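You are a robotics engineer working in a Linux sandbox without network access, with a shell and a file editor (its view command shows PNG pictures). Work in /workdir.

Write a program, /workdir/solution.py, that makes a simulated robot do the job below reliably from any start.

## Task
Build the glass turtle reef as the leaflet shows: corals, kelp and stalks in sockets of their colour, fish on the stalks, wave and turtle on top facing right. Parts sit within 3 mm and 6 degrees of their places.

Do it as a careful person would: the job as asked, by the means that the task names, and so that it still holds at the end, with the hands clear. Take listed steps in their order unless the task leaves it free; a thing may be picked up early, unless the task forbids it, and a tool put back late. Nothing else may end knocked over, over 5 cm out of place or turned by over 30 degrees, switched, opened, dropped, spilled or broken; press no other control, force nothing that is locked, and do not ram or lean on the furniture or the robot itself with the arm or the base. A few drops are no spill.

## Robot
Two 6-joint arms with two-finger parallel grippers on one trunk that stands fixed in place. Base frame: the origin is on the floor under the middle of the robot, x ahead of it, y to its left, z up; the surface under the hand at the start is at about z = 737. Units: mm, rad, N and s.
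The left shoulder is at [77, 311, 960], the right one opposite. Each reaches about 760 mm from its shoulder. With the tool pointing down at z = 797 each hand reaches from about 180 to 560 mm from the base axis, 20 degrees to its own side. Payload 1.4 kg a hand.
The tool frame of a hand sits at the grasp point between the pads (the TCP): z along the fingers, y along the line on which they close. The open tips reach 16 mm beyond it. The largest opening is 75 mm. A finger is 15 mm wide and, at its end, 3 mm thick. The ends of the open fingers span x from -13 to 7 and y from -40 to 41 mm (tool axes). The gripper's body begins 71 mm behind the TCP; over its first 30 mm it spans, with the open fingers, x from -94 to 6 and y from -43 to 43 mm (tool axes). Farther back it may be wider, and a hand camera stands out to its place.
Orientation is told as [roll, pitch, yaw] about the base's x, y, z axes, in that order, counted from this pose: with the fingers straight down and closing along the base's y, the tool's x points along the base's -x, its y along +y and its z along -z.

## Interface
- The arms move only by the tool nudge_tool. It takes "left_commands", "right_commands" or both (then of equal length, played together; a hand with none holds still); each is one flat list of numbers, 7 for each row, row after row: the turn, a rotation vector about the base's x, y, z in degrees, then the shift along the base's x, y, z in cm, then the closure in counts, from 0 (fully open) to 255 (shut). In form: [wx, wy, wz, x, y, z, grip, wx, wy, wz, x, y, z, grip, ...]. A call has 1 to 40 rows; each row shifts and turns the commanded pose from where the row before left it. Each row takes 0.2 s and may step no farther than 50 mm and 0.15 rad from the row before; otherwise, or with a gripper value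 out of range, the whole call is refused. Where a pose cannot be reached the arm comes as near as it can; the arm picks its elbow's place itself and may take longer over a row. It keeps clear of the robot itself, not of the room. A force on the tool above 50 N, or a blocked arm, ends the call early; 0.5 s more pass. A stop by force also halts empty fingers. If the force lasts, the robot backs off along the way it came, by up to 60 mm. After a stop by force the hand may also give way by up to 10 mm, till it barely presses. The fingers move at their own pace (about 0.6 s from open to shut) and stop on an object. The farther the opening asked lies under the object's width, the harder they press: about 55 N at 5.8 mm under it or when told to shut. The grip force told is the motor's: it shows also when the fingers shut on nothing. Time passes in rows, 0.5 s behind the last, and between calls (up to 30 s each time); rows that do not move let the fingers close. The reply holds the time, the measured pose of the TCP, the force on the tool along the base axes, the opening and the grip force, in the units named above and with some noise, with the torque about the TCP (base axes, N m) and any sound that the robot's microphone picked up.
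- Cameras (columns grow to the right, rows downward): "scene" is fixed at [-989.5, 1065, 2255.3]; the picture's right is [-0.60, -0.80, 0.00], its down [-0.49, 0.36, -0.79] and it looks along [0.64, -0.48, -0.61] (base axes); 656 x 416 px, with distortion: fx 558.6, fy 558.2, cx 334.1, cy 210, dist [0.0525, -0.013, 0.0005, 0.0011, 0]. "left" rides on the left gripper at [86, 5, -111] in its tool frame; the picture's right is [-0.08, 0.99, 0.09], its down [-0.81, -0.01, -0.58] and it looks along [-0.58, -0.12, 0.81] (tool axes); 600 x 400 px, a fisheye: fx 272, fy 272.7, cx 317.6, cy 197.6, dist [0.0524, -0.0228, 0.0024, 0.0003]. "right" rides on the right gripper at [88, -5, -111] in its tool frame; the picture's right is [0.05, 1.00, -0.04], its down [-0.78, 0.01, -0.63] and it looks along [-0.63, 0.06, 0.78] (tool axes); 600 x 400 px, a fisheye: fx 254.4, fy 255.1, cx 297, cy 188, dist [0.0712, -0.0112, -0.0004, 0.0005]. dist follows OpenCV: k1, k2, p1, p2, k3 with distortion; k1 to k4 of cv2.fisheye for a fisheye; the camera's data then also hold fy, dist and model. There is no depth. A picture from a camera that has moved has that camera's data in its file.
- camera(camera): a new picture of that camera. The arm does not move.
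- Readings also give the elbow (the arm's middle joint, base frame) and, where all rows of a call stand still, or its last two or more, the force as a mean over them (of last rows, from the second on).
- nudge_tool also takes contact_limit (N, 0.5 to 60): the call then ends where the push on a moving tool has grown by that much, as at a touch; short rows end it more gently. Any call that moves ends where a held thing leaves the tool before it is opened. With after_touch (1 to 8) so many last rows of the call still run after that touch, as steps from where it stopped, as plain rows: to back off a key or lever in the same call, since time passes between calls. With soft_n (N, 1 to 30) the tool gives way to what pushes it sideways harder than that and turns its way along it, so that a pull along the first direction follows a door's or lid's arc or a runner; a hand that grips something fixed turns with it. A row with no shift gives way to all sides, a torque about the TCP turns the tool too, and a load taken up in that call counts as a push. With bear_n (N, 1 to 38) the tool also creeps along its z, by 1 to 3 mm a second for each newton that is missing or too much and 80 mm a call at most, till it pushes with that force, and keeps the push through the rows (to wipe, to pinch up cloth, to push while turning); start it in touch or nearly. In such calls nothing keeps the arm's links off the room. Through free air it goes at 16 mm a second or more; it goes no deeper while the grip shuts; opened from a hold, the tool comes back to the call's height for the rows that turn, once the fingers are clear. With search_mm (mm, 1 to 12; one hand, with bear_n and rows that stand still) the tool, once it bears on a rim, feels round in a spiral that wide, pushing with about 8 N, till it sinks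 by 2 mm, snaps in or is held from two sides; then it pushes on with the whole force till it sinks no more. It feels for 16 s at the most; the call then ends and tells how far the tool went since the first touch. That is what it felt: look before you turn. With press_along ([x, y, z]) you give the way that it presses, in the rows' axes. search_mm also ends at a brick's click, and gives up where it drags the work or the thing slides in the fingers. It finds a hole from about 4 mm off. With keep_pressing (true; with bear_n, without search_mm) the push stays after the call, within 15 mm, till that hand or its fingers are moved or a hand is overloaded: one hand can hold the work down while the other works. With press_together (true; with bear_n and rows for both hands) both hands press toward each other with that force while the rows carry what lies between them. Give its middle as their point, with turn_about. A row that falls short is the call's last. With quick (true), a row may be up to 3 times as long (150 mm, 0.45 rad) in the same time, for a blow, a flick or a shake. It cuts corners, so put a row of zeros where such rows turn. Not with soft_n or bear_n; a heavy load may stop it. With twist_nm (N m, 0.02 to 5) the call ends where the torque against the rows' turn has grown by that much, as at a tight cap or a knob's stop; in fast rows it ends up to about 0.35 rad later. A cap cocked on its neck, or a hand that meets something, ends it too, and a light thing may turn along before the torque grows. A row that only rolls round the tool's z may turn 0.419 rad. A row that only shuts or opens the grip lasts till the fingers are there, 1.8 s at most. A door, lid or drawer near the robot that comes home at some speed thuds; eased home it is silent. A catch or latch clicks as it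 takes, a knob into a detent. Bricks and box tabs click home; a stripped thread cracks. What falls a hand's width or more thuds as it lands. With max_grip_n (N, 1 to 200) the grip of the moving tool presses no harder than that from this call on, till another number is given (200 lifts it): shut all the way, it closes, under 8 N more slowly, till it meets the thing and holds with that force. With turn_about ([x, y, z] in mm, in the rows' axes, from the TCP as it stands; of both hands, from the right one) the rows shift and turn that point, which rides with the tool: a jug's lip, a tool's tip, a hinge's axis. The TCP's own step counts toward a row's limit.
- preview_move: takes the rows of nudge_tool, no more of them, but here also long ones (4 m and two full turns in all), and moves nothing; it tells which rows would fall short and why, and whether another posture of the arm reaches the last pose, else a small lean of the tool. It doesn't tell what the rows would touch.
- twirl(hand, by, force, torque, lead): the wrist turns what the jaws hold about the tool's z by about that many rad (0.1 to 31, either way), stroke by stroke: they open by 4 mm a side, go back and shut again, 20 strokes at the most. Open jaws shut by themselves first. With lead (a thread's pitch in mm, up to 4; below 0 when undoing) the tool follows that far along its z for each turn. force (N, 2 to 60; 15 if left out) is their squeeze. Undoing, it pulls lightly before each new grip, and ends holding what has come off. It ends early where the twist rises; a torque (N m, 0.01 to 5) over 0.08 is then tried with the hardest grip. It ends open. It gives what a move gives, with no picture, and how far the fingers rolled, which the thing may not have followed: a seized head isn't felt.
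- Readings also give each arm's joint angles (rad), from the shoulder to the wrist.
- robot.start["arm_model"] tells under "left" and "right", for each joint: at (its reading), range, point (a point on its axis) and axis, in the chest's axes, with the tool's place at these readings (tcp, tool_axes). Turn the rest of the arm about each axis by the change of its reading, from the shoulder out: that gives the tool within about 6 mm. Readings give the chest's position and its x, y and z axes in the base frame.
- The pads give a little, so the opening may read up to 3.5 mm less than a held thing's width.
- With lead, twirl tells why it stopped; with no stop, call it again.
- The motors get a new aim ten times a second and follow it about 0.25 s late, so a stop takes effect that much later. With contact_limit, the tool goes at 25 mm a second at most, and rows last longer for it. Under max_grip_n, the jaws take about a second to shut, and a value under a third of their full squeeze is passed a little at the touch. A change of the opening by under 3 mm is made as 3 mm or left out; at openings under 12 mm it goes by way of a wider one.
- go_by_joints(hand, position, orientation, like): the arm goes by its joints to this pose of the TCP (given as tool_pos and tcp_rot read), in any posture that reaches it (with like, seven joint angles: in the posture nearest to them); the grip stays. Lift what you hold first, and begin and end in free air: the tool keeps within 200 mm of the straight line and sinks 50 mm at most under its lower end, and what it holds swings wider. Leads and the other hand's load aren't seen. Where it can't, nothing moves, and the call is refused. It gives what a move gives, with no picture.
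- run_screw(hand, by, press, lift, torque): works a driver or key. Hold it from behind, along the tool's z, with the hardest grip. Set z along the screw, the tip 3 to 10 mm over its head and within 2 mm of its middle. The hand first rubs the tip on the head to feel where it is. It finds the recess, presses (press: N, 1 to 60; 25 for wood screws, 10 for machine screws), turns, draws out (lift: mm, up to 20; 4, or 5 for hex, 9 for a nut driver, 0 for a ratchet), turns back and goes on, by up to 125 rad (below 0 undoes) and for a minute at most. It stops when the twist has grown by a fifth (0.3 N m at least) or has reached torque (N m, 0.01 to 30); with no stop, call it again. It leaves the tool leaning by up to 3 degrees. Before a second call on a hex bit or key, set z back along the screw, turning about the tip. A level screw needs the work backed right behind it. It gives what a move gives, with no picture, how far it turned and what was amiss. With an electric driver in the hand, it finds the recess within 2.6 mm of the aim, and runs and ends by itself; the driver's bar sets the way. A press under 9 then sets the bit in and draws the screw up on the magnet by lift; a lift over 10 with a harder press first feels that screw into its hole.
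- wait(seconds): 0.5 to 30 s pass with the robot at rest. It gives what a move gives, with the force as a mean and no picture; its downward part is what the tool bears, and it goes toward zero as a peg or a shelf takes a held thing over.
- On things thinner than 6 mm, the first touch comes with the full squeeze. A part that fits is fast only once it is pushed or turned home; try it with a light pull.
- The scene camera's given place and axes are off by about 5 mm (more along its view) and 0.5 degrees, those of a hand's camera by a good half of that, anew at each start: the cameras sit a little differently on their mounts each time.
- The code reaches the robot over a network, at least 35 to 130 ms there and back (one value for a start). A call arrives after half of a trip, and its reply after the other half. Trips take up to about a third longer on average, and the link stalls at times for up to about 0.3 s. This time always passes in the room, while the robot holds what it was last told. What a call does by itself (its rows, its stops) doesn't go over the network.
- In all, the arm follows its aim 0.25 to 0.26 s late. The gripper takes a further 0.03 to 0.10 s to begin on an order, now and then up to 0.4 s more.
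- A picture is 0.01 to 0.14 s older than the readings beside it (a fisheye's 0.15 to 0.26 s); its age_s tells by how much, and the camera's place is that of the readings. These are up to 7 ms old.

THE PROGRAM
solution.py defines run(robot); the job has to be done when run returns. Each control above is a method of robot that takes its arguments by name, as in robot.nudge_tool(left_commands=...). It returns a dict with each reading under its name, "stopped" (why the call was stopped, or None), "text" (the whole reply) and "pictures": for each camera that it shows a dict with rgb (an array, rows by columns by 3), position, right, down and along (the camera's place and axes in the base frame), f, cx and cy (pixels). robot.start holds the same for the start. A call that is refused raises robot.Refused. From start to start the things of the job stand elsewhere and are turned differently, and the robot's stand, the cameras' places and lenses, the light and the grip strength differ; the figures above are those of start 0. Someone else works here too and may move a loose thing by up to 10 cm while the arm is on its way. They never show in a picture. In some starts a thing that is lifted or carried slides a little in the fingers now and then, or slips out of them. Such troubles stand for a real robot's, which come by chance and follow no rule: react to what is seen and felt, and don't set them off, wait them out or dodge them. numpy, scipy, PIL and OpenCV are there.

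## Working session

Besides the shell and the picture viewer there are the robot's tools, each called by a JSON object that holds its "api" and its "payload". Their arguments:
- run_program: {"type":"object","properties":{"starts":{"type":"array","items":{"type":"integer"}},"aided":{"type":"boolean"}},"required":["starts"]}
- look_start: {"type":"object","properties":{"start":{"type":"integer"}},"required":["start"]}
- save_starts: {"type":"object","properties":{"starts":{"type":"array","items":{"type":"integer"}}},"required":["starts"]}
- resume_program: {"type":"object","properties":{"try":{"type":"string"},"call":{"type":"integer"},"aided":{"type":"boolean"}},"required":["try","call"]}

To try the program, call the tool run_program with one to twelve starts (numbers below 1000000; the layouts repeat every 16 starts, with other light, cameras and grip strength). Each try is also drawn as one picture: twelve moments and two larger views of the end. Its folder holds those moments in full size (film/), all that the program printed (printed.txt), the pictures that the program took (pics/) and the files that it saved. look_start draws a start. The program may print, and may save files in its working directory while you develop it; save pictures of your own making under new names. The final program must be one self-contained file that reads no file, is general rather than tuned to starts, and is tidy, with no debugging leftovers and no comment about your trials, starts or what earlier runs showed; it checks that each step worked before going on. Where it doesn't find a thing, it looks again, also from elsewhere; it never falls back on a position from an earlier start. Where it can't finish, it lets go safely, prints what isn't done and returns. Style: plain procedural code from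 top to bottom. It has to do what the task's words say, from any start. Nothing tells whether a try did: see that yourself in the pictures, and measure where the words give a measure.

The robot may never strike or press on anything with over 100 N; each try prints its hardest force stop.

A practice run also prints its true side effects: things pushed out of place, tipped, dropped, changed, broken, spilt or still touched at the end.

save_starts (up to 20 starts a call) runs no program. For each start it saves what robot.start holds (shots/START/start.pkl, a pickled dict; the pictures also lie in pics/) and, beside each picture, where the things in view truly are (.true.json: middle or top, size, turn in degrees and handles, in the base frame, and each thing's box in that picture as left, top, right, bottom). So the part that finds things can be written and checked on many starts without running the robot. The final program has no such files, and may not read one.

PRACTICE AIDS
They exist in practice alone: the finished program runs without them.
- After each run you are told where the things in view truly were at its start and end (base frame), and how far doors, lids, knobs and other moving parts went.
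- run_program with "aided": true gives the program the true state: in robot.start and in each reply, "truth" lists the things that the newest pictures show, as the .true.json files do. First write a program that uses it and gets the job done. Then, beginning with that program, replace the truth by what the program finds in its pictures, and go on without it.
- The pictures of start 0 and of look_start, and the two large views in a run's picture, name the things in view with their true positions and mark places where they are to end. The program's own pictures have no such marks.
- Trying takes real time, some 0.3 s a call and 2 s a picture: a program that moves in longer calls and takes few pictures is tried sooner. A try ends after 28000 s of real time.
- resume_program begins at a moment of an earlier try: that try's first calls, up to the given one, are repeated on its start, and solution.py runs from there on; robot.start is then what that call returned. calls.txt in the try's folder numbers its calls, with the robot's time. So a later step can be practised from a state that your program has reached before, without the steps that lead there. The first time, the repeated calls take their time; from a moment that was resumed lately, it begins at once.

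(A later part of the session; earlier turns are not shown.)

```bash
cd /workdir; cat src/g_plan.py src/h_survey.py
```

```text
# ---------------------------------------------------------------- keeping clear
# Everything that is in the way goes into a map of heights over the board, one cell a millimetre.

MAP_CORNER = np.array([-680, -640])
MAP_CELLS = (1020, 1280)
MARGINS = (1, 2, 4, 7, 12)
ARM_GAP = 25
BACK_OFF = 45.0


def stamp(heights, hull):
    """Raises the map to the top of a convex body."""
    low = np.clip(np.floor(hull[:, :2].min(0)).astype(int) - MAP_CORNER, 0, MAP_CELLS)
    high = np.clip(np.ceil(hull[:, :2].max(0)).astype(int) - MAP_CORNER + 1, 0, MAP_CELLS)
    faces = ConvexHull(np.r_[hull, hull - 100 * EZ], qhull_options="QJ").equations
    faces = faces[faces[:, 2] > -1e-3].astype(np.float32)
    cells = np.moveaxis(np.mgrid[low[0]:high[0], low[1]:high[1]], 0, -1).astype(np.float32) + np.float32(MAP_CORNER)
    top = ((0.3 - cells @ faces[:, :2].T - faces[:, 3]) / np.maximum(faces[:, 2], 1e-5)).min(-1)
    window = heights[low[0]:high[0], low[1]:high[1]]
    np.maximum(window, top, out=window)


@lru_cache(4)
def heights_for(board):
    heights = np.empty(MAP_CELLS, np.float32)
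    ahead = np.arange(MAP_CELLS[0])[:, None] + MAP_CORNER[0] - LEAFLET_FOOT * board[4]
    heights[:] = TABLE_TOP + np.clip(ahead * np.tan(np.radians(60)), 0, LEAFLET_HEIGHT)
    for hull in FIXTURES:
        stamp(heights, hull * board[4])
    for hull in [PLATFORM, MAST] + [drum((60, 50)) + foot for foot in ARM_FOOT.values()]:
        stamp(heights, apply(board_from_base(None, np.array(board)), hull))
    return heights


def fixed_heights():
    """The table, the leaflet, the board and the robot's own platform and mast."""
    grain = np.array([3, 20, 3, 0.01, 0.004])
    return heights_for(tuple(np.round(JOB["fit"][:5] / grain) * grain))


def height_at(heights, points):
    cells = (points[..., :2] - (MAP_CORNER - 0.5).astype(np.float32)).astype(np.int32)
    return heights[cells[..., 0].clip(0, MAP_CELLS[0] - 1), cells[..., 1].clip(0, MAP_CELLS[1] - 1)]


def obstacles(but=None):
    """Height maps of all that stands about, widened by each of the margins."""
    heights = fixed_heights().copy()
    for thing in known_things(but):
        if not thing["hand"]:
            for hull in hulls_of(thing):
                stamp(heights, hull)
    for thing in JOB["things"]:
        if thing["pose"] is None:
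            heights = np.maximum(heights, 125 if thing["kind"] == "wave" else 65)
    return [cv2.dilate(heights, (np.hypot(*np.mgrid[-m:m + 1, -m:m + 1]) < m + 0.5).astype(np.uint8)) for m in MARGINS]


def skin(hull, pitch):
    """Points all over a convex body, about a pitch apart."""
    shares = np.mgrid[0:41, 0:41].reshape(2, -1).T / 40
    shares = np.c_[shares, 1 - shares.sum(1)][shares.sum(1) <= 1]
    points = np.vstack([shares @ hull[face] for face in ConvexHull(hull).simplices])
    points = points[np.argsort(-np.linalg.norm(points - hull.mean(0), axis=1))]
    return np.r_[hull, points[np.unique((points // pitch).astype(int) @ (1, 1000, 1000000), return_index=True)[1]]]


FINGER_SKIN = np.r_[skin(np.array(FINGER_HULLS[0], float), 3.5), skin(np.array(FINGER_HULLS[1], float), 8)]
BODY_SKIN = np.vstack([skin(hull, 10) for hull in (box_corners((-97, -50, -90), (11, 50, -46)), WRIST_HULLS[2])]
                      + [skin(hull, 20) for hull in WRIST_HULLS[:2]])
CAMERA_SWEEP = skin(box_corners((70, -20, -175), (102, 20, -130)), 12)
LINK_SKINS = {1: skin(block(40, 45, 100, 300), 40), 2: skin(box_corners((-95, -40, 0), (-25, 40, 280)), 35),
              3: skin(box_corners((-110, -36, 0), (30, 36, 110)), 25)}


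def hand_skin(gap, load=None):
    """Points all over the hand, and over the load that it holds, in the tool's axes."""
    finger = FINGER_SKIN + EY * gap / 2
    return np.vstack([finger, finger * (1, -1, 1), BODY_SKIN] + ([] if load is None else [load]))


def load_skin(hand):
    thing = ARM[hand]["held"]
    return thing and np.vstack([skin(hull, 6) for hull in hulls_of(thing, thing["seat"])])


def arm_skin(hand, q, points):
    """Points on the board that cover an arm at these joint readings, with these points of its tool."""
    links = [(board_from_base(hand) @ link).astype(np.float32) for link in arm_chain(hand, q + joint_errors(hand, q))]
    return np.concatenate([apply(links[k], cloud) for k, cloud in {6: points, **LINK_SKINS}.items()], -2)


def clearance(maps, points, above):
    """For each cloud of points, how many of the margins it keeps while it stays this far above everything."""
    level = np.zeros(len(points), int)
    for k, heights in enumerate(maps):
        still = level == k
        level[still] += (points[still, :, 2] - above > height_at(heights, points[still])).all(1)
    return level


def joints_now(hand):
    return arm_joints(hand, ARM[hand]["command"])[0]


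def arm_tree(hand):
    return cKDTree(arm_skin(hand, joints_now(hand), hand_skin(opening(hand), load_skin(hand))[::3]))


def apart(tree, points):
    """How far each cloud of points stays from the other arm."""
    return np.minimum(tree.query(points[:, ::7], distance_upper_bound=60)[0].min(1), 60)


def near_head(points):
    x, y, z = apply(inverse(board_from_base()), points[points[..., 2] > 550]).T
    return ((x < 130) & (abs(y) < 160) & (z > 1370)).any()


def joint_path(hand, stops):
    """Joint readings from stop to stop, close enough together for a row each."""
    path = []
    for a, b in zip(stops, stops[1:]):
        tools = arm_chain(hand, np.linspace(a, b, 9))[-1]
        steps = inverse(tools[:-1]) @ tools[1:]
        rows = max(np.linalg.norm(steps[:, :3, 3], axis=1).max() / 24,
                   np.linalg.norm(turn_vector(steps[:, :3, :3]), axis=1).max() / 0.11)
        path += list(np.linspace(a, b, int(8 * rows) + 2)[1:])


def route(hand, goal, maps):
    """Poses on a way by the joints that keeps above the things and off the robot itself, or None."""
    ends, tree, random = np.array([joints_now(hand), goal]), arm_tree(other_hand(hand)), JOB["random"]
    points, tools = hand_skin(opening(hand), load_skin(hand)), arm_chain(hand, ends)[-1]
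    backed = arm_joints(hand, shifted(tools, -BACK_OFF * tools[:, :3, 2]))[0]
    levels, gaps = clearance(maps, arm_skin(hand, ends, points), 3), apart(tree, arm_skin(hand, ends, points))
    best, least, refusals = None, np.inf, 0
    for k in range(90):
        vias = (backed if k > 3 and k % 2 == 0 else ends) - np.array([0, 0.12, 0.04, 0, 0, 0]) * (k % 4 if k < 12 else 3)
        if k > 4:
            vias += random.normal(size=(2, 6)) * (0.25, 0.25, 0.25, 0.4, 0.3, 0.3) * min(k / 15, 1)
        stops = np.r_[ends[:1], np.clip(vias, JOINT_LOW + 0.02, JOINT_HIGH - 0.02), ends[1:]] if k else ends
        path = joint_path(hand, stops)
        poses, rows = arm_chain(hand, path)[-1], np.arange(len(path))
        cloud = arm_skin(hand, np.r_[path, (path + np.r_[ends[:1], path[:-1]]) / 2], points)
        level = clearance(maps, cloud, 12)
        cost = 0.1 * len(path) + ((len(maps) - level) ** 2).sum() / 10
        keep_off = np.minimum(np.minimum(gaps[0] + 5 * rows, gaps[1] + 5 * rows[::-1]) - 3, ARM_GAP)
        if (cost < least and (clearance(maps, cloud[level < 3], 2) >= min(3, *levels)).all()
                and not near_head(cloud) and abs(arm_joints(hand, poses)[0] - path).max() < 0.01
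                and (apart(tree, cloud[:len(path)]) > keep_off).all()):
            if in_reach(hand, poses):
                best, least = poses, cost
            else:
                refusals += 1
        if refusals > 4 or best is not None and (k >= 30 or least <= 0.1 * len(best) + 6 * (k >= 3)):
            break
    note("route", hand, k, "%.1f" % least, None if best is None else len(best), levels, gaps)  # DEV
    return best


def travel(hand, goal, rest=3, may_park=True):
    """Takes an arm to these joint readings; the other arm makes way if it has to. True if it got there."""
    there = arm_skin(hand, np.linspace(joints_now(hand), goal, 6)[1:], hand_skin(60, load_skin(hand)))
    if may_park and apart(arm_tree(other_hand(hand)), there).min() < 45:
        park(other_hand(hand))
    path = route(hand, goal, obstacles())
    if path is None and may_park and park(other_hand(hand)):
        path = route(hand, goal, obstacles())
    if path is None or not play(hand, path, rest):
        return False
    lag = difference(path[-1], read_pose(hand))
    if np.linalg.norm(lag[3:]) < 10 and np.linalg.norm(lag[:3]) < 0.045:
        return True
    ARM[hand]["command"] = read_pose(hand)
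    return play(hand, line(read_pose(hand), path[-1], 10), rest)


def park(hand, may_ask=True):
    """Takes an arm to its own side, after the other arm if that lies across its way."""
    goal = np.array([0.7 if hand == "left" else -0.7, -0.2, 1.7, 1.1, 0, 0])
    return travel(hand, goal, 0, False) or may_ask and park(other_hand(hand), False) and park(hand, False)


def viewpoints(hand, spot, distance, earlier, thing, slope):
    """Joint readings from which the hand's camera sees a spot well, from another side than the earlier views."""
    random, count, seat = JOB["random"], 40000, camera_seat(hand)
    toward = apply(inverse(board_from_base(hand)), spot) - ARM_FOOT[hand]
    q = random.uniform((-0.9, 0, 1.5, -0.1, -1.4, -1.95), (0.9, 0, 1.5, 2.2, 1.4, 1.95), (count, 6))
    q[:, 0] += np.arctan2(toward[1], toward[0])
    tools, sight = true_pose(hand, q), open_sight(hand, ARM[hand]["lens"])
    border = cv2.distanceTransform(np.pad(sight, 1), cv2.DIST_L2, 3)[1:-1, 1:-1]
    aims = random.choice(ARM[hand]["rays"][border > (90 if thing and thing["kind"] == "wave" else 55)], count)
    sights = (tools[:, :3, :3] @ seat[:3, :3] @ aims[..., None])[..., 0]
    ranges = distance * (1 + 1.8 * random.random(count) ** 2)
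    tools[:, :3, 3] = spot - sights * ranges[:, None] - tools[:, :3, :3] @ seat[:3, 3]
    q, room = motor_joints(hand, tools)
    maps, tree, points = obstacles(), arm_tree(other_hand(hand)), hand_skin(opening(hand))
    rough = apply(tools.astype(np.float32), points[::50])
    some = np.flatnonzero((room > 0.04) & (clearance(maps[-1:], rough, 15) > 0))
    some = some[apart(tree, rough[some]) > ARM_GAP + 8]
    pixels = project(ARM[hand]["lens"], apply(inverse(tools[some] @ seat), EDGES[::16, :3] * size()))
    cost = (3 * np.log(ranges[some]) + 1.5 * (np.arcsin(-sights[some, 2]) - slope) ** 2 + 0.7 * aims[some, 0] ** 2
            - 5 * np.minimum(sample(sight.astype(np.float32), pixels).mean(1), 0.3)
            + 0.06 * abs(q[some] - joints_now(hand)).sum(1)
            + 2 * np.maximum(sights[some, 1] * np.sign(ARM_FOOT[hand][1]), 0) ** 2)
    for view in earlier:
        cost += 2 * (sights[some] @ unit(spot - view["camera"][:3, 3])) ** 4
    screens = obstacles(thing)[1] if thing else fixed_heights()
    for few in np.array_split(some[np.argsort(cost)], len(some) // 60 + 1):
        lines = spot - sights[few, None] * np.arange(12, distance, 4)[:, None]
        few = few[(clearance([screens], lines, 1) > 0) & (tree.query(lines[:, 3:], distance_upper_bound=9)[0].min(1) > 9)]
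        cloud = arm_skin(hand, q[few].reshape(-1, 6), points)
        yield from q[few[(clearance(maps[-1:], cloud, 15) > 0) & (apart(tree, cloud) > ARM_GAP + 8)][:1]]


def look_at(hand, spot, distance, earlier=(), thing=None, slope=0.9):
    """A list with a picture of a spot by this hand, or an empty one if it can't get a view of it."""
    if ARM[hand]["held"]:
        return []
    for goal in islice(viewpoints(hand, np.asarray(spot, float), distance, earlier, thing, slope), 8):
        if travel(hand, goal, may_park=False):
            return [look(hand)]
    return []


def nearer_hand(spot):
    return HANDS[int(apply(inverse(board_from_base()), spot)[1] < 0)]


def rack_poses(kind):
    return pose(None, (RACK_ENTRIES - EZ * DEPTHS[kind]) * size())


# ---------------------------------------------------------------- the first look round


def find_board():
    """Raises both hands and looks from there until each has seen the board."""
    refit()
    for hand, side in zip(HANDS, (1, -1)):
        ARM[hand]["grip"] = counts(20)
        for _ in range(6):
            if joints_now(hand)[1] < -0.45:
                any(play(hand, [shifted(ARM[hand]["command"], (18, 0, rise))], 0) for rise in (30, 14, 5, 0))
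        lookout = np.array([-0.3 * side, 0.15, 1.55, 1.1, 0, 0.1 * side])
        play(hand, arm_chain(hand, joint_path(hand, [joints_now(hand), lookout]))[-1], 3)
    views = {}
    for change in ((0, 0, 0, 0, 0, 0), (0.2, 0.1, -0.2, 0, 0, 0.3), (-0.15, -0.1, 0, 0.2, 0, -0.3)):
        for hand, side in zip(HANDS, (1, -1)):
            if hand not in views or not views[hand]["located"]:
                goal = joints_now(hand) + np.array(change) * (side, 1, 1, 1, side, side)
                if any(change):
                    play(hand, arm_chain(hand, joint_path(hand, [joints_now(hand), goal]))[-1], 3)
                views[hand] = look(hand)
    return [view for view in views.values() if view["located"]]


def look_round(views):
    """Each hand looks at its rack and at the front of the mat from several sides."""
    for hand, side in zip(HANDS, (1, -1)):
        park(other_hand(hand))
        own = []
        for spot, gap in (((0, 200 * side, 20), 60), ((-40, 200 * side, 20), 25), ((0, 0, 20), 45),
                          ((-170, 80 + 40 * side, 20), 15), ((-170, 20 + 60 * side, 20), 35)):
            ARM[hand]["grip"] = counts(gap)
            own += look_at(hand, spot, 270, own[-1:])
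        if own:
            seat_camera(hand, own)
        views += [view for view in own if view["located"]]
    for view in views:
        view["camera"] = pose(view["camera"][:3, :3], view["camera"][:3, 3] * size() / view["size"])
    return views


def find_on_stand(thing, views):
    """The pose of a fish or the turtle if it sits on one of its stands, or None."""
    stands = dict(fish=FISH_STANDS, turtle=[TURTLE_STAND - EZ * DEPTHS["turtle"]]).get(thing["kind"], [])
    for home in (pose(turn(-EZ * np.pi / 2), stand * size()) for stand in stands):
        if all(np.linalg.norm((other["pose"] - home)[:3, 3]) > 15 for other in known_things()):
            place, _, share = fit_thing(thing, home, views, np.diag([0.01, 0.01, 0.3, 1, 1, 0.3]) ** 2)
            note("home", thing["kind"], "%.2f" % share, difference(place, home) * [57, 57, 57, 1, 1, 1])  # DEV
            if share > 0.5:
                return place
    return None


def find_things(views):
    """Looks for each missing part where the kit keeps it, and else all over the table."""
    find_pegs(views)
    for thing in JOB["things"][::-1]:
        if thing["pose"] is None:
            thing["pose"] = find_on_stand(thing, views)
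        if thing["pose"] is None:
            thing.update(pose=search_thing(thing, views)[0], vague=True)


def inspect(thing):
    """Looks at a thing closely from three sides."""
    spot, views = middle_of(thing), []
    for hand in 3 * (nearer_hand(spot), other_hand(nearer_hand(spot))):
        if len(views) < 3:
            views += look_at(hand, spot, 170 if thing["kind"] in ("wave", "turtle") else 130, views, thing)
    thing["vague"] = False
    share = confirm(thing, views) if views else 0
    if 0 < share < 0.75 and not in_hole(thing):
        known = thing["pose"]
        place, its_share = search_thing(thing, views)
        thing["pose"] = place if its_share > share + 0.08 else known
    if share:
        thing["pose"] = at_rest(thing, thing["pose"])


def find_lost():
    """Looks again for every thing whose place is not known: where it was last seen, then all round."""
    for attempt in range(4):
        lost = [thing for thing in JOB["things"] if thing["pose"] is None]
        if not lost:
            break
        views = []
        for hand in HANDS:
            if ARM[hand]["held"]:
                park(hand)
        if attempt == 0 and lost[0]["spot"] is not None:
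            spot = np.r_[lost[0]["spot"][:2], 20]
            for hand in 2 * (nearer_hand(spot), other_hand(nearer_hand(spot))):
                views += look_at(hand, spot, 230, views, slope=1.1)
        find_things(views or look_round([]))
    return all(thing["pose"] is not None for thing in JOB["things"])
```

```bash
cd /workdir; cat src/i_grip.py src/j_handle.py
```

```text
# ---------------------------------------------------------------- choosing a grip
# A handle is a place where a part can be pinched: its middle, the heading across which the fingers close,
# its width, and what speaks against it. A grip is the tool's pose on a handle, in the part's frame.

HANDLES = dict(
    anemone=[((0, 0, 31), 0, 20.2, 0)], brain=[((0, 0, 27), 0, 22.2, 0)], staghorn=[((0, 0, 30), 0, 18.4, 0)],
    sponge=[((0, 0, 26), 0, 16.4, 0)], kelp=[((0, 0, 33), 0, 15, 0), ((0, 0, 48), 0, 15, 0.5)],
    stalk=[((0, 0, 32), 0, 7.2, 0), ((0, 0, 50), 0, 7.2, 0.3)],
    fish=[((0, 0, 14), 0, 14.5, 0), ((-2.3, 0, 16), 90, 33.5, 2.5), ((0, 0, 2), 0, 14.2, 3), ((0, 0, 1), 90, 14.2, 3)],
    wave=[((3.75, 0, 107), 90, 21.2, 0), ((3.75, 0, 110), 90, 21.2, 0.5), ((3.75, 0, 107), 0, 18.7, 0.2),
          ((3.75, 0, 110), 0, 18.7, 0.7), ((0, 0, 13), 90, 20.8, 1), ((0, 0, 14), 0, 26, 3), ((0, 0, 6), 90, 9, 1),
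          ((0, 0, 6), 0, 15, 1), ((-13, 7, 60), 90, 20, 2), ((-13, -7, 60), 90, 20, 2), ((-9, 0, 81), 0, 47, 2.5)],
    turtle=[((-2, 0, 22), 0, 35, 0), ((7, 0, 23), 90, 60, 2.5), ((0, 0, 3), 0, 7.2, 3), ((0, 0, 3), 90, 10.4, 3)])
PAD = np.array([-1.2, 0.0, 7.5])
SPREAD = 10.0
TIGHTNESS = np.array([np.inf, 6, 3, 1.2, 0.4, 0])
DETOUR = 4.0
AIR_LEVEL = 165.0


def spun(thing, grips):
    """Each grip at all the turns that make no difference to the part."""
    spins = np.arange(24 if thing["kind"] in PEGS else 1)[:, None] * np.pi / 12
    return pose(turn(EZ * spins)) @ grips[:, None]


@lru_cache(32)
def free_grips(kind, scale):
    """The grips on a kind of part in which the open hand does not touch it: pose, width and cost."""
    rows, peg = [], kind in PEGS
    hulls = [ConvexHull(piece["hull"] * scale) for piece in SHAPES[kind]]
    for middle, heading, width, cost in HANDLES[kind]:
        points = hand_skin(width * scale + SPREAD - 4)
        for flip in (0,) if peg else (0, 180):
            for lean in np.radians(np.arange(-90, 90.1, 7.5) if peg else np.arange(-180, 180, 15)):
                axes = tool_axes(np.radians(heading + flip), lean)
                hold = pose(axes, np.array(middle) * scale - axes @ PAD)
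                cloud, gap = apply(hold, points), 2.0
                for hull in hulls:
                    near = cloud[((cloud > hull.min_bound - 2) & (cloud < hull.max_bound + 2)).all(1)]
                    gap = (near @ hull.equations[:, :3].T + hull.equations[:, 3]).max(1).min(initial=gap)
                if gap > 0:
                    rows.append((hold, width * scale, cost + 0.6 * abs(np.sin(2 * lean)) + 0.5 * (2 - gap)))
    return rows


def grips_of(thing):
    """A part's grips, their widths and their costs. If it is held, the last is the grip that it is held by."""
    rows = free_grips(thing["kind"], round(size(), 2))
    if thing["hand"]:
        rows = rows + [(inverse(thing["seat"]), opening(thing["hand"]), 0)]
    return tuple(np.array(column) for column in zip(*rows))


def rate(thing, place, grips, widths, maps, loose=False):
    """For each hand and grip on the thing at this place, what speaks against it, and the tool's best pose."""
    tools = place @ spun(thing, grips)
    aloft = middle_of(thing, place)[2] > AIR_LEVEL
    costs, poses = np.full((2,) + tools.shape[:2], np.inf), np.array([tools, tools])
    for h, hand in enumerate(HANDS):
        q, room = motor_joints(hand, np.array([tools, shifted(tools, -BACK_OFF * tools[..., :3, 2]),
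                                               shifted(tools, EZ * 30)]))
        q, room = q[0], room.min(0)
        for width in np.unique(widths):
            some = (room > 0.01) & (widths == width)[:, None]
            if not some.any():
                continue
            cloud, rise = arm_skin(hand, q[some], hand_skin(width + SPREAD, CAMERA_SWEEP)), np.zeros(some.sum())
            if loose:
                most = np.clip(apply(tools[some], [PAD])[:, 0, 2] - cloud[..., 2].min(1) - 2, 0, 7)
                rise = np.clip((height_at(maps[0], cloud) + 0.8 - cloud[..., 2]).max(1), 0, most)
                cloud[..., 2] += rise[:, None]
            costs[h][some] = (TIGHTNESS[clearance(maps, cloud, 25 if aloft else 0.7)] + 0.2 * rise
                              + 100 * np.maximum(0.2 - room[some], 0) ** 2 + (not aloft) * 2 * tools[some, 2, 1] ** 2)
            poses[h][some, 2, 3] += rise
        for failed in (tool for who, tool in JOB["failures"] if who == hand):
            costs[h] += 2 * np.exp(-(((tools - failed) / (0.5, 0.5, 0.5, 20)) ** 2).sum((2, 3)))
    return costs.min(2), np.take_along_axis(poses, costs.argmin(2)[..., None, None, None], 2)[:, :, 0]


def sunk(thing, entry):
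    return shifted(entry, -EZ * DEPTHS[thing["kind"]] * size())


def stands_for(thing):
    """The free holes and stands of the kit that take this part."""
    if thing["kind"] in PEGS:
        entries = [(np.r_[hole, RACK_TOP], 0) for hole in RACK_HOLES]
    elif thing["kind"] == "fish":
        entries = [(stand + EZ * DEPTHS["fish"], yaw) for stand in FISH_STANDS for yaw in range(0, 360, 45)]
    else:
        entries = [(WAVE_STAND if thing["kind"] == "wave" else TURTLE_STAND, yaw) for yaw in (-90, 90)]
    heights = obstacles(thing)[-1]
    return [pose(turn(EZ * np.radians(yaw)), place * size()) for place, yaw in entries
            if height_at(heights, place * size()) < place[2] * size() + 1]


def patches_for(thing):
    """Poses in which a held thing, tilted as it is, touches a free patch of the mat."""
    heights, places = obstacles(thing)[-1], []
    for x, y, yaw in JOB["random"].uniform((MAT[0], MAT[2], -np.pi), (MAT[1], MAT[3], np.pi), (500, 3)):
        place = pose(turn(EZ * yaw) @ thing["pose"][:3, :3], (x, y, 0))
        corners = np.vstack(hulls_of(thing, place))
        if (abs(height_at(heights, corners)) < 1).all():
            places.append(shifted(place, -EZ * corners[:, 2].min()))
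    return places


def air_poses(thing):
    """Poses in the air between the arms, in which a part may go from hand to hand."""
    random = np.random.default_rng(0)
    middles = apply(board_from_base(), random.uniform((270, -90, 0), (420, 90, 0), (90, 3)))
    middles[:, 2] = AIR_LEVEL + random.uniform(5, 110, 90)
    axes = Rotation.random(90, random).as_matrix()
    return pose(axes, middles - axes @ middle_of(thing, np.eye(4)))


def pair_costs(grips, widths):
    """What speaks against two hands taking each two of the grips at once; inf if they would touch."""
    reaches = (apply(hold, hand_skin(width + SPREAD)) @ BALL.T for hold, width in zip(grips, widths))
    spans = np.array([(reach.min(0), reach.max(0)) for reach in reaches])
    gaps = np.array([(spans[:, 0] - high).max(1) for high in spans[:, 1]])
    crossed = (abs(grips[:, :3, 1] @ grips[:, :3, 1].T) < 0.3) & (np.maximum.outer(widths, widths) > 30)
    gaps = np.maximum(gaps, gaps.T) + 10 * crossed
    return np.where(gaps > 4, 8 / np.maximum(gaps, 4), np.inf)


def next_move(thing, entry):
    """The first move of the cheapest way to get a thing into its place, by way of stands or the other hand if need be.

    Gives its cost, the hand that takes the thing next and the tool's pose for that, or the place to bring it to.
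    If there is no way, the move is the easiest one that picks the thing up.
    """
    grips, widths, own = grips_of(thing)
    maps = obstacles(thing)
    if thing["hand"]:
        reached, tools = np.full((2, len(grips)), np.inf), None
        reached[HANDS.index(thing["hand"]), -1] = 0
    else:
        reached, tools = rate(thing, thing["pose"], grips, widths, maps, loose=True)
    reached = reached + own
    last, last_tools = rate(thing, sunk(thing, entry), grips, widths, maps)
    first = np.empty((2, len(grips)), object)
    for h, g in np.argwhere(np.isfinite(reached)):
        first[h, g] = (dict(place=last_tools[h, g] @ thing["seat"], final=True) if thing["hand"] else
                       dict(hand=HANDS[h], grip=inverse(thing["pose"]) @ tools[h, g], width=widths[g]))
    if (reached + last).min() > reached.min() + last.min() + DETOUR + 1:
        stops = [sunk(thing, stand) for stand in stands_for(thing)]
        stops += [] if thing["kind"] in PEGS else list(air_poses(thing))
        pairs = None if thing["kind"] in PEGS else pair_costs(grips, widths)
        rated = [rate(thing, stop, grips, widths, maps) for stop in stops]
        for _ in range(3):
            before, moves = reached.copy(), first.copy()
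            for stop, (costs, poses) in zip(stops, rated):
                aloft = middle_of(thing, stop)[2] > AIR_LEVEL
                arrivals = before + costs
                for h, g in np.argwhere(np.isfinite(arrivals) & (aloft | (arrivals == arrivals.min()))):
                    onward = arrivals[h, g] + DETOUR + costs + own
                    if aloft:
                        onward[h], onward[1 - h] = np.inf, onward[1 - h] + pairs[g]
                    for k, j in np.argwhere(onward < reached):
                        reached[k, j], first[k, j] = onward[k, j], moves[h, g]
                        if moves[h, g].get("final"):
                            first[k, j] = dict(place=poses[h, g] @ thing["seat"])
                            if aloft:
                                first[k, j].update(hand=HANDS[k], grip=grips[j], width=widths[j])
    total = reached + last
    return total.min(), first.flat[(total if np.isfinite(total.min()) else reached).argmin()]


def cost_from(thing, place, entry):
    """The cost of getting a thing into the entry if it rested in this place."""
    now = dict(thing)
    thing.update(pose=place, hand=None)
    cost = next_move(thing, entry)[0]
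    thing.update(now)
    return cost


# ---------------------------------------------------------------- taking and setting down

HOVER = 12.0
# For each part: how many taps seek its opening, their spacing, and the circles in which it is stirred if it sticks.
SEEKING = dict(dict.fromkeys(PEGS, (5, 1.0, (2.5, 4))), fish=(7, 0.5, ()), wave=(8, 0.6, (1.5, 2)), turtle=(7, 0.55, (2, 3)))


def go_near(hand, tool, way, may_park=True):
    goal, room = motor_joints(hand, shifted(tool, way))
    return room > -0.01 and travel(hand, goal, may_park=may_park)


def draw_back(hand):
    """Opens the fingers a little and draws the hand back along them."""
    thing, ARM[hand]["held"] = ARM[hand]["held"], None
    if thing:
        thing["hand"] = None
    if ARM[hand]["grip"] == counts(0):
        grip(hand, max(opening(hand) + SPREAD, 17))
    glide(hand, shifted(tool_now(hand), -BACK_OFF * tool_now(hand)[:3, 2]), 7, 3)


def take(hand, thing, hold, width):
    """Takes a thing from where it rests, or from the other hand. True if this hand then holds it."""
    giver, tool = thing["hand"], thing["pose"] @ hold
    way = -BACK_OFF * tool[:3, 2]
    ARM[hand]["grip"] = counts(width + SPREAD)
    if not go_near(hand, tool, way, not giver) or thing["pose"] is None or not (confirm(thing, [look(hand)]) or giver):
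        return False
    change, tool = difference(thing["pose"] @ hold, tool), thing["pose"] @ hold
    if (np.linalg.norm(change[3:]) > 8 or np.linalg.norm(change[:3]) > 0.25
            or not in_reach(hand, line(ARM[hand]["command"], motor_pose(hand, tool), 12))):
        return False
    if np.linalg.norm(change[3:]) > 2 or np.linalg.norm(change[:3]) > 0.08:
        glide(hand, shifted(tool, way), rest=0)
    spot = apply(tool, PAD)
    if not (glide(hand, tool, 6, contact_limit=20) and settle(hand, tool, spot, 1.0) < 3 and thing["hand"] == giver):
        draw_back(hand)
        thing["vague"] = True
        return False
    grip(hand, 0, max_grip_n=15)
    note("TAKE", thing["kind"], hand, "gap %.1f of %.1f" % (opening(hand), width), "lean %.0f" % np.degrees(np.arccos(min(1, -tool[2, 2]))), apply(hold, PAD))  # DEV
    if abs(opening(hand) - width) > (5 if thing["kind"] == "wave" else 3.5) or thing["pose"] is None:
        grip(hand, max(opening(hand), width) + SPREAD)
        draw_back(hand)
        thing["vague"] = True
        return False
    seat = inverse(tool_now(hand)) @ thing["pose"]
    seat[1, 3] -= apply(inverse(tool_now(hand)), spot)[1]
    if giver:
        ARM[giver]["held"] = None
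    thing.update(hand=hand, seat=seat, width=opening(hand), goal=None)
    ARM[hand]["held"] = thing
    grip(hand, 0, max_grip_n=40)
    if giver:
        draw_back(giver)
    return thing["hand"] == hand


def lift(hand, thing):
    start = ARM[hand]["command"]
    free = shifted(start, EZ * (DEPTHS[thing["kind"]] + 5))
    play(hand, line(start, free, 4) + line(free, shifted(start, EZ * 32), 10))
    return thing["hand"] == hand


def measure_held(hand, thing, spot):
    """Finds how the thing sits in the fingers, with both hands' cameras. Gives the pictures if that worked."""
    views, wave, least = [look(hand)], thing["kind"] == "wave", LEAST_SHARE[thing["kind"]]
    for last in (False, True):
        views += look_at(other_hand(hand), spot, 170 if wave else 120, views, thing, 0.5)
        if thing["hand"] != hand:
            return []
        pads, fits = tool_now(hand) @ pose(None, PAD), []
        for swing in (0, 0.25, -0.25, 0.5, -0.5, 0.8, -0.8):
            if not fits or last and fits[0][2] < least + 0.07:
                guess = pads @ pose(turn(EY * swing)) @ inverse(pads) @ thing["pose"]
                fits.append(fit_thing(thing, guess, views, doubt_about(guess, pads, [0.06, 0.08, 0.05, 2, 0.6, 2])))
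        place, doubt, share = max(fits, key=lambda fit: fit[2] + 0.08 * (fit is fits[0]))
        note("HELD" if last or share > least and doubt[3, 3] + doubt[4, 4] < 1 and not (wave or thing["misses"]) else "held", thing["kind"], len(views), "share %.2f" % share, "sd %.1f" % np.sqrt(doubt[3, 3] + doubt[4, 4]), difference(place, thing["pose"]) * [57, 57, 57, 1, 1, 1])  # DEV
        if share > least and (last or doubt[3, 3] + doubt[4, 4] < 1 and not (wave or thing["misses"])):
            thing.update(pose=place, seat=inverse(tool_now(hand)) @ place)
            return views
    return []


def steer(hand, thing, spot):
    """Brings a held thing's foot down to a spot in short steps, each of which makes up for the joints' friction."""
    for k in range(9):
        if thing["hand"] != hand:
            return
        miss = spot - thing["pose"][:3, 3]
        if -0.7 < miss[2] < 1.2 and np.linalg.norm(miss[:2]) < 0.45 + 0.05 * k:
            return
        step = np.r_[np.clip(0.7 * miss[:2], -2, 2), max(miss[2], -1.5) * (not 0 < miss[2] < 1.2)]
        play(hand, [shifted(ARM[hand]["command"], step @ board_from_base(hand)[:3, :3])], 0)


def lower(hand, thing, entry):
    """Lowers a held thing step by step, stirring it where it sticks, till something bears it."""
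    arm, stirs, floor = ARM[hand], list(SEEKING[thing["kind"]][2]), sunk(thing, entry)[2, 3]
    sag, load = arm["command"][2, 3] - read_pose(hand)[2, 3], JOB["reading"][hand + "_wrist_force"][2]
    while thing["hand"] == hand and thing["pose"][2, 3] > floor - 4:
        aim, height = arm["command"], thing["pose"][2, 3]
        push, force = read_pose(hand)[2, 3] + sag - aim[2, 3], JOB["reading"][hand + "_wrist_force"][2] - load
        if push < 7 and force < 4.5:
            path = line(aim, shifted(aim, -EZ * np.clip(9 - push, 2, 4.5 if floor + 4 < height < entry[2, 3] - 2 else 3)), 1.8)
        elif stirs and floor + 2 < height < entry[2, 3] + (-1.5 if thing["kind"] == "wave" else 3):
            radius = stirs.pop(0)
            path = [shifted(aim, radius * turn(EZ * k * np.pi / 3)[0]) for k in range(7)] + [aim]
        else:
            break
        if not play(hand, path):
            break


def feel_in(hand, thing, entry):
    """Taps the thing's foot round the opening till it goes in, and pushes it on. True if it went in."""
    (taps, pitch, _), arm, depth = SEEKING[thing["kind"]], ARM[hand], DEPTHS[thing["kind"]] * size()
    first = JOB["random"].uniform(0, 2 * np.pi)
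    glide(hand, shifted(entry, 6.5 * EZ) @ inverse(thing["seat"]), 3)
    for k in range(taps):
        steer(hand, thing, entry[:3, 3] + pitch * np.sqrt(k) * turn(EZ * (first + 2.4 * k))[0] + 1.5 * EZ)
        at = thing["hand"] and thing["pose"][:3, 3] - entry[:3, 3]  # DEV
        above = arm["command"]
        lower(hand, thing, entry)
        if thing["hand"] != hand:
            return False
        note("TAP", thing["kind"], k, at, thing["pose"][:3, 3] - entry[:3, 3], JOB["reading"][hand + "_wrist_force"])  # DEV
        if 0.6 * depth < entry[2, 3] - thing["pose"][2, 3] < depth + 4:
            return True
        play(hand, line(arm["command"], shifted(above, 8 * EZ), 4) + [shifted(above, 5 * EZ), shifted(above, 3 * EZ)])
    play(hand, [shifted(arm["command"], HOVER * EZ)])
    return False


def put(hand, thing, place):
    """Sets a held thing into a socket, on a stalk or on a stand. True if it is seen to sit there."""
    entry = shifted(place, EZ * DEPTHS[thing["kind"]] * size())
    before = thing["seat"]
    if not go_near(hand, entry @ inverse(before), EZ * HOVER) or thing["hand"] != hand:
        return False
    views = measure_held(hand, thing, entry[:3, 3] + EZ * (HOVER + 40 * (thing["kind"] == "wave")))
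    change = difference(inverse(thing["seat"]), inverse(before))
    if not views or np.linalg.norm(change[3:]) > 5 or np.linalg.norm(change[:3]) > 0.15:
        return False
    bearer, watchers = bearer_at(entry, thing), sorted({view["hand"] for view in views})
    if bearer and not confirm(bearer, views) or not feel_in(hand, thing, entry_on(bearer, entry) if bearer else entry):
        return False
    if bearer and thing["kind"] == "fish":
        return stand_upright(hand, thing, place, watchers)
    play(hand, [read_pose(hand)])
    if thing["hand"] != hand:
        return False
    draw_back(hand)
    thing["pose"] = place
    return confirm(thing, [look(watcher) for watcher in watchers])


def stand_upright(hand, thing, place, watchers):
    """Lets go of a fish on its stalk. True if it is seen there afterwards.

    A fish is tail-heavy and tips its loose stalk. Rocking it forward first slides the stalk's foot back against
    the socket's wall, which then props it.
    """
    pivot = pose(None, np.r_[place[:2, 3], BASE_TOP - DEPTHS["stalk"] / 2])
    for angle in (0.12, 0.003):
        aim = pivot @ pose(turn(place[:3, 1] * angle)) @ inverse(pivot) @ place
        glide(hand, shifted(aim @ inverse(thing["seat"]), 1.5 * EZ), 1.5)
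        settle(hand, aim @ inverse(thing["seat"]), aim[:3, 3], 0.8)
    views = [look(watcher) for watcher in watchers]
    if thing["hand"] == hand and confirm(thing, views):
        settle(hand, aim @ inverse(thing["seat"]), aim[:3, 3], 0.6)
    note("UPRIGHT", thing["pose"] is not None and difference(thing["pose"], place) * [57, 57, 57, 1, 1, 1])  # DEV
    draw_back(hand)
    return thing["pose"] is not None and confirm(thing, [look(watcher) for watcher in watchers])


def entry_on(bearer, entry):
    """Where a fish goes on this stalk, or the turtle into this wave."""
    if bearer["kind"] == "wave":
        return bearer["pose"] @ pose(None, SADDLE * size())
    return pose(entry[:3, :3], apply(bearer["pose"], EZ * STALK_LENGTH * size()))


def bearer_at(entry, thing):
    """The stalk or the wave on which a thing is to sit, if any."""
    kind = dict(fish="stalk", turtle="wave").get(thing["kind"])
    return next((other for other in known_things() if other["kind"] == kind
                 and np.linalg.norm(other["pose"][:2, 3] - entry[:2, 3]) < 10), None)


def pass_over(thing, move):
    """Holds a thing out to the other hand, which takes it."""
    giver = thing["hand"]
    if go_near(giver, move["place"] @ inverse(thing["seat"]), 0 * EZ) and thing["hand"] == giver:
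        return measure_held(giver, thing, middle_of(thing)) and take(move["hand"], thing, move["grip"], move["width"])
    return False


def set_down(hand, entry=None):
    """Lays what a hand holds on the mat, if it can in a place from which there is a way to the entry."""
    for _ in range(3):
        thing = ARM[hand]["held"]
        if not thing:
            break
        maps, h, options = obstacles(thing), HANDS.index(hand), []
        for place in patches_for(thing):
            costs, tools = rate(thing, place, inverse(thing["seat"])[None], np.array([opening(hand)]), maps, loose=True)
            options += [(costs[h, 0], tools[h, 0], place)] * int(np.isfinite(costs[h, 0]))
        options.sort(key=lambda option: option[0])
        useful = (option for option in options[:15] if entry is None or np.isfinite(cost_from(thing, option[2], entry)))
        tool = next(useful, options[0])[1] if options else None
        if options and go_near(hand, tool, 20 * EZ) and thing["hand"] == hand:
            glide(hand, tool, 2, contact_limit=8)
            draw_back(hand)
            lose(thing)
```

```bash
cd /workdir; cat src/z_run.py; cat dev/harness.py dev/x_lim.py dev/x_wave.py dev/lib.py dev/build.py
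```

```text
# ---------------------------------------------------------------- the job

STEPS = leaflet()
SETBACKS = 5
TOLERANCE = np.array([3.0, np.radians(6)])


def entry_of(step):
    """Where the foot of this step's part enters."""
    return pose(STEPS[step][1][:3, :3], STEPS[step][1][:3, 3] * size())


def steps_left():
    return [step for step in range(len(STEPS)) if all(thing["goal"] != step for thing in JOB["things"])]


def misfit(thing, entry):
    """How far a thing is from sitting in this entry, in tolerances."""
    if thing["pose"] is None or thing["hand"]:
        return np.inf
    miss = difference(thing["pose"], sunk(thing, entry))
    angle = np.arccos(min(thing["pose"][2, 2], 1)) if thing["kind"] in PEGS else np.linalg.norm(miss[:3])
    return max((np.linalg.norm(miss[3:]), angle) / TOLERANCE)


def make_move(thing, entry, move):
    """Makes the next move of a plan, and notes the tool's pose if it fails, so that the next plan tries another."""
    hand = move.get("hand", thing["hand"])
    tool = move.get("place", thing["pose"]) @ (move["grip"] if "grip" in move else inverse(thing["seat"]))
    if "place" in move:
        done = pass_over(thing, move) if "grip" in move else put(hand, thing, move["place"])
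    elif thing["kind"] == "fish" and misfit(thing, entry) < 2.5 and thing["pose"][2, 3] < sunk(thing, entry)[2, 3] + 2.5:
        done = take(hand, thing, move["grip"], move["width"])
        if done:
            views = measure_held(hand, thing, middle_of(thing))
            done = stand_upright(hand, thing, sunk(thing, entry), [view["hand"] for view in views] or [hand])
    else:
        done = take(hand, thing, move["grip"], move["width"]) and lift(hand, thing)
    if not done:
        note("FAILED", thing["kind"], hand)  # DEV
        thing["misses"] += 1
        JOB["failures"].append((hand, tool))


def bring(things, entry, may_clear=True):
    """Works till one of these like things is seen to sit in the entry. Gives that thing, or None."""
    before = steps_left()
    for attempt in range(24):
        if not find_lost() or steps_left() != before:
            break
        best = min(things, key=lambda thing: misfit(thing, entry))
        if misfit(best, entry) < min(0.72 + 0.025 * attempt, 1):
            return best
        choice = [thing for thing in things if thing["hand"] or misfit(thing, entry) < 5] or things
        cost, move, thing = min((next_move(thing, entry) + (thing,) for thing in choice), key=lambda plan: plan[0])
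        note("PLAN", JOB.get("step"), thing["kind"], "%.1f" % cost, thing["pose"][:3, 3], move and [move.get("hand"), move.get("width"), move.get("final"), move["place"][:3, 3] if "place" in move else ""])  # DEV
        checkpoint()  # DEV
        if thing["vague"] and not thing["hand"]:
            inspect(thing)
        elif np.isfinite(cost):
            make_move(thing, entry, move)
        elif thing["hand"]:
            set_down(thing["hand"], entry)
        elif may_clear and clear_round(thing, entry):
            continue
        elif move:
            make_move(thing, entry, move)
        else:
            inspect(choice[attempt % len(choice)])
    return None


def clear_round(thing, entry):
    """Brings a loose part that keeps the hands from this thing to a stand. True if that worked."""
    loose = [other for other in known_things(thing) if other["goal"] is None]
    for other in sorted(loose, key=lambda other: np.linalg.norm(middle_of(other) - middle_of(thing)))[:3]:
        where = other["pose"]
        for stand in sorted(stands_for(other), key=lambda stand: -np.linalg.norm(stand[:3, 3] - middle_of(thing)))[:2]:
            other["pose"] = sunk(other, stand)
            helps = np.isfinite(next_move(thing, entry)[0])
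            other["pose"] = where
            if helps and np.isfinite(next_move(other, stand)[0]):
                return bring([other], stand, False) is not None
    return False


def build_in(step):
    """Does one step of the leaflet. True if its part then sits in its place."""
    JOB["step"] = step  # DEV
    for hand in HANDS:
        if ARM[hand]["held"] and ARM[hand]["held"]["kind"] != STEPS[step][0]:
            set_down(hand)
    spare = [thing for thing in JOB["things"] if thing["kind"] == STEPS[step][0] and thing["goal"] is None]
    thing = bring(spare, entry_of(step))
    if thing:
        thing["goal"] = step
    note("STEP", step, thing is not None)  # DEV
    return thing is not None


def check_reef():
    """Looks at the reef from all round; a part that no longer sits in its place counts as not built in.

    A fish or a turtle in its place vouches for the stalk or the wave under it.
    """
    views, vouched = [], []
    for hand, side in zip(HANDS, (1, -1)):
        park(other_hand(hand))
        for spot in ((0, 80 * side, 50), (60, 0, 60), (-20, 20 * side, 90)):
            views += look_at(hand, spot, 200, views[-1:], slope=0.7)
    for thing in known_things()[::-1]:
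        step = thing["goal"]
        if views and step not in vouched and confirm(thing, views) and misfit(thing, entry_of(step)) > 0.9:
            inspect(thing)
            thing["goal"] = step if misfit(thing, entry_of(step)) < 1 else None
        bearer = bearer_at(entry_of(step), thing)
        if bearer and thing["goal"] is not None:
            vouched.append(bearer["goal"])
    return not steps_left()


def run(robot):
    begin(robot)
    try:
        views = find_board()
        if not views:
            print("Not done: the kit's board was not found.")
            return
        views = look_round(views)
        learn_colours(views)
        find_things(views)
        for _ in range(SETBACKS):
            while steps_left() and build_in(steps_left()[0]):
                pass
            if not steps_left() and check_reef():
                break
        for hand in HANDS:
            set_down(hand)
            park(hand)
    except robot.Refused as refusal:
        print("The robot refused a move:", refusal)
    missing = [STEPS[step][0] for step in steps_left()]
    print("Not done, or not seen in place: " + ", ".join(missing) if missing else "The reef is built.")
    note("END", missing)  # DEV


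# ---- development harness (never in the final file)
import pickle as _pickle, time as _time, traceback as _tb, os as _os
np.set_printoptions(precision=2, suppress=True, linewidth=250, legacy="1.25")
_REC = dict(calls=[], views=[], t0=_time.time(), base=0)
def note(*a):
    print("[%d]" % (len(_REC["calls"]) + _REC["base"]), *a, file=_REC.get("out"))
def keep_view(v):
    _REC["views"].append(dict({k: x for k, x in v.items() if not (isinstance(x, np.ndarray) and x.size > 1000) and k != "masks"}, n=len(_REC["calls"]), call=len(_REC["calls"]) + _REC["base"], seat=camera_seat(v["hand"]), board=board_from_base(), things=[dict(t) for t in JOB["things"]]))
def checkpoint():
    if "out" not in _REC: return
    _os.makedirs("ck", exist_ok=True)
    _pickle.dump(({k: v for k, v in JOB.items() if k not in ("robot", "reading")}, {h: {k: v for k, v in a.items() if k not in ("lens", "rays")} for h, a in ARM.items()}, {k: v for k, v in JOB["reading"].items() if k != "pictures"}), open("ck/%d.pkl" % (len(_REC["calls"]) + _REC["base"]), "wb"))
def resume(robot, run, call):
    class S: start = _pickle.load(open("/workdir/runs/%s/rec.pkl" % run, "rb"))["start"]
    begin(S); job, arm, reading = _pickle.load(open("/workdir/runs/%s/ck/%d.pkl" % (run, call), "rb"))
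    JOB.update(job, robot=robot, reading=reading); _REC.update(base=call, start=S.start, parent=_pickle.load(open("/workdir/runs/%s/rec.pkl" % run, "rb")).get("parent") or run)
    for h in HANDS: ARM[h].update(arm[h])
def extra_text(r):
    skip = ("left_", "right_", "chest", "time_s", "stopped", "text", "truth", "pictures", "left joints allow", "right joints allow", "stops so far")
    return {k: v for k, v in r.items() if not k.startswith(skip)} or ""
class _Rec:
    def __init__(s, robot): s.r = robot; s.start = robot.start; s.Refused = robot.Refused
    def __getattr__(s, name):
        def call(**kw):
            if _time.time() - _REC["t0"] > globals().get("_LIMIT", 1e9): raise TimeoutError()
            t = _time.time()
            try: r = getattr(s.r, name)(**kw)
            except s.Refused as e:
                _REC["calls"].append((name, kw, str(e))); note("REFUSED", e); raise
            c = dict(r, real=_time.time() - t); c["pictures"] = {k: {a: b for a, b in p.items() if a != "rgb"} for k, p in r["pictures"].items()}
            _REC["calls"].append((name, kw, c))
            return r
        return call
_run = run
def run(robot):
    _REC["out"] = open("notes.txt", "w", buffering=1)
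    try: _run(_Rec(robot))
    except TimeoutError: note("CUT by my own time limit")
    except Exception:
        note(_tb.format_exc()); raise
    finally:
        note("real %.0f s cpu %.0f s" % (_time.time() - _REC["t0"], _time.process_time()))
        _pickle.dump(dict(start=_REC.get("start", robot.start), parent=_REC.get("parent"), calls=_REC["calls"], views=_REC["views"], fit=JOB.get("fit"), things=JOB.get("things")), open("rec.pkl", "wb"))
_LIMIT=5000
_LIMIT=1300
def run(robot):
    begin(robot)
    views = look_round(find_board())
    learn_colours(views)
    find_things(views)
    JOB["things"] += [dict(kind=STEPS[k][0], pose=sunk(dict(kind=STEPS[k][0]), entry_of(k)), hand=None, spot=None, goal=k, vague=False, misses=0) for k in range(18)]
    build_in(18) and build_in(19)
    for hand in HANDS:
        park(hand)
import sys,glob,pickle,cv2,json,os,numpy as np
sys.path.insert(0,'/workdir/dev'); os.chdir('/workdir')
from mont import mont
import build
exec(build.source(False,[]).replace('_run = run','_run = globals().get("run")'),globals())
note=lambda *a:0
def load(run):
    """views of a run with their rgb"""
    if not os.path.isdir(str(run)): run=sorted(glob.glob(f'runs/*_start{run}/rec.pkl'))[-1][:-8]
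    R=pickle.load(open(run+'/rec.pkl','rb'))
    f=[x for x in sorted(glob.glob(run+'/pics/*.png'),key=lambda s:int(os.path.basename(s).split('_')[0])) if '/000_' not in x]
    cams=[i for i,c in enumerate(R['calls']) if c[0]=='camera']
    for v in R['views']:
        v['file']=f[cams.index(v['n']-1)]
    return R
def label(im,t):
    im=np.ascontiguousarray(im); cv2.putText(im,str(t),(3,12),0,0.45,(255,255,0),1); return im
def plane(v,origin,ex,ey,half,res):
    """picture of the plane origin+ex*u+ey*w (u right, w up), true mm"""
    hx,hy=(half,half) if np.isscalar(half) else half
    u,w=np.meshgrid(np.arange(-hx,hx,1/res),np.arange(hy,-hy,-1/res))
    P=np.asarray(origin,float)+u[...,None]*np.asarray(ex,float)+w[...,None]*np.asarray(ey,float)
    px=project(v,apply(inverse(v['camera']),P)).astype(np.float32)
    return cv2.remap(v.get('show',v['rgb']),px,None,cv2.INTER_CUBIC)
def top(v,origin,half,res): return plane(v,origin,(0,-1,0),(1,0,0),half,res)
def facing(v,p):
    d=unit(np.asarray(p,float)-v['camera'][:3,3]); ex=unit(np.cross(d,EZ)); return ex,np.cross(ex,d)
def crop(v,p,half,res): return plane(v,p,*facing(v,p),half,res)
def grid(im,res,step=10):
    im=im.copy(); h,w=im.shape[:2]
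    for k in range(-40,41):
        for j in range(-40,41):
            cv2.circle(im,(int(w/2+k*step*res),int(h/2+j*step*res)),2 if k==j==0 else 1,(255,0,0) if k*j==0 else (255,255,0),-1)
    return im
def sight(v):
    rows, columns = np.indices(v["rgb"].shape[:2])
    hidden = (np.hypot(columns - v["cx"], rows - v["cy"]) > 1.1 * v["f"]).astype(np.uint8)
    hulls = hand_hulls(v['gap']) + [box_corners((-80, -36, -150), (-8, 36, -80))]
    return 1 - cv2.dilate(paint(hidden, v, [apply(inverse(v['seat']), hull) for hull in hulls]), np.ones((3, 3)))
NAME={'brain coral':'brain','anemone':'anemone','tube sponge':'sponge','fish stalk':'stalk','staghorn coral':'staghorn','kelp frond':'kelp','little fish':'fish'}
def truth(start):
    """true things of a layout in board mm: (kind, middle, size, yaw)"""
    k=start%16; k=21 if k==5 else k
    x,y,a,s=json.load(open('dev/boards.json'))[str(k)]
    T={}
    for f in glob.glob(f'shots/{k}/pics/*.true.json'):
        d=json.load(open(f)); d=d['things'] if isinstance(d,dict) else d
        for t in d:
            if t['name'] in NAME: T[tuple(t['centre'])]=t
    z0=np.median([t['centre'][2] for t in T.values() if t['name']=='tube sponge'])-27.7*s
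    return [(NAME[t['name']],turn(-EZ*a)@(np.array(t['centre'])-(x,y,z0)),t) for t in T.values()],s
class FakeRobot:
    def __init__(s,start): s.start=start
def ready(v):
    if 'rgb' in v: return v
    v['rgb']=cv2.imread(v['file'])[...,::-1].copy()
    v['image']=v['rgb'].astype(np.float32); v['sight']=sight(v)*past_platform(v)
    v.setdefault('other',dict(tool=pose(None,(0,0,3000)),gap=0)); balance(v)
    v['show']=np.clip(v['image'],0,255).astype(np.uint8); return v
def restore(run,keep=False):
    """state as at the end of a run; the survey's views are ready and rescaled to the final size"""
    R=load(run); V=R['views']
    if R.get('parent'): V=load('runs/'+R['parent'])['views']
    begin(FakeRobot(R['start'])); JOB['fit']=R['fit']; JOB['things']=[]
    for v in V[:14]:
        v['camera'][:3,3]*=size()/v['size']; ready(v)
    if keep: learn_colours([v for v in V[:12] if v['located']]); JOB['things']=R['things']
    return R
def overlay(v,things,p,half,res,colour=(255,255,255)):
    im=crop(v,p,half,res); ex,ey=facing(v,p); c=v['camera'][:3,3]; d=unit(np.asarray(p)-c); h,w=im.shape[:2]
    for t in things:
        if t['pose'] is None: continue
        old=[q['weight'] for q in SHAPES[t['kind']]]
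        for q in SHAPES[t['kind']]: q['weight']=1
        P=apply(t['pose'],outline(v,t,t['pose'])[:,:3])-c
        for q,o in zip(SHAPES[t['kind']],old): q['weight']=o
        P=P*(((p-c)@d)/(P@d))[:,None]+c-p
        for q in P: cv2.circle(im,(int((w/2+q@ex*res)*4),int((h/2-q@ey*res)*4)),3,colour,-1,shift=2)
    if things and os.environ.get('E'):
        P=EDGES[:,:3]*size()-c; P=P*(((p-c)@d)/(P@d))[:,None]+c-p
        for q in P[abs(P).max(1)<500]: cv2.circle(im,(int((w/2+q@ex*res)*4),int((h/2-q@ey*res)*4)),3,(0,255,0),-1,shift=2)
    return im
def best_views(V,p,n,r=15):
    sc=[sample(v['sight'].astype(np.float32),project(v,apply(inverse(v['camera']),np.array(p)+box_corners((-r,-r,-r),(r,r,r))))).mean()**3/np.linalg.norm(v['camera'][:3,3]-p) for v in V]
    return np.argsort(sc)[::-1][:n]
COUNT=dict(anemone=2,brain=2,staghorn=3,sponge=3,stalk=3,kelp=2,fish=3,wave=1,turtle=1)
PAINT=dict(red=(255,0,0),orange=(255,140,0),yellow=(255,255,0),green=(0,200,0),teal=(0,220,220),purple=(150,50,255),pink=(255,130,200),glass=(60,100,255))
def classes(v):
    im=cv2.GaussianBlur(v['image'],(0,0),.7)
    return dict(v,show=np.clip(sum(likeness(im,c)[...,None]*np.array(p) for c,p in PAINT.items()),0,255).astype(np.uint8))
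def at(run,call):
    """state at a checkpoint"""
    resume(FakeRobot(None),run,call)
import sys,glob,os
os.chdir('/workdir')
def source(final=False,extra=()):
    s=''.join(open(f).read() for f in sorted(glob.glob('src/*.py')))
    if final: return ''.join(l for l in s.splitlines(True) if not l.rstrip().endswith('# DEV'))
    return s+''.join('\n\n'+open(f).read() for f in extra)+open('dev/harness.py').read()
if __name__=='__main__':
    final=sys.argv[1:2]==['final']
    s=source(final,[] if final else sys.argv[1:]); compile(s,'solution.py','exec'); open('solution.py','w').write(s); print(len(s.splitlines()),'lines')
```

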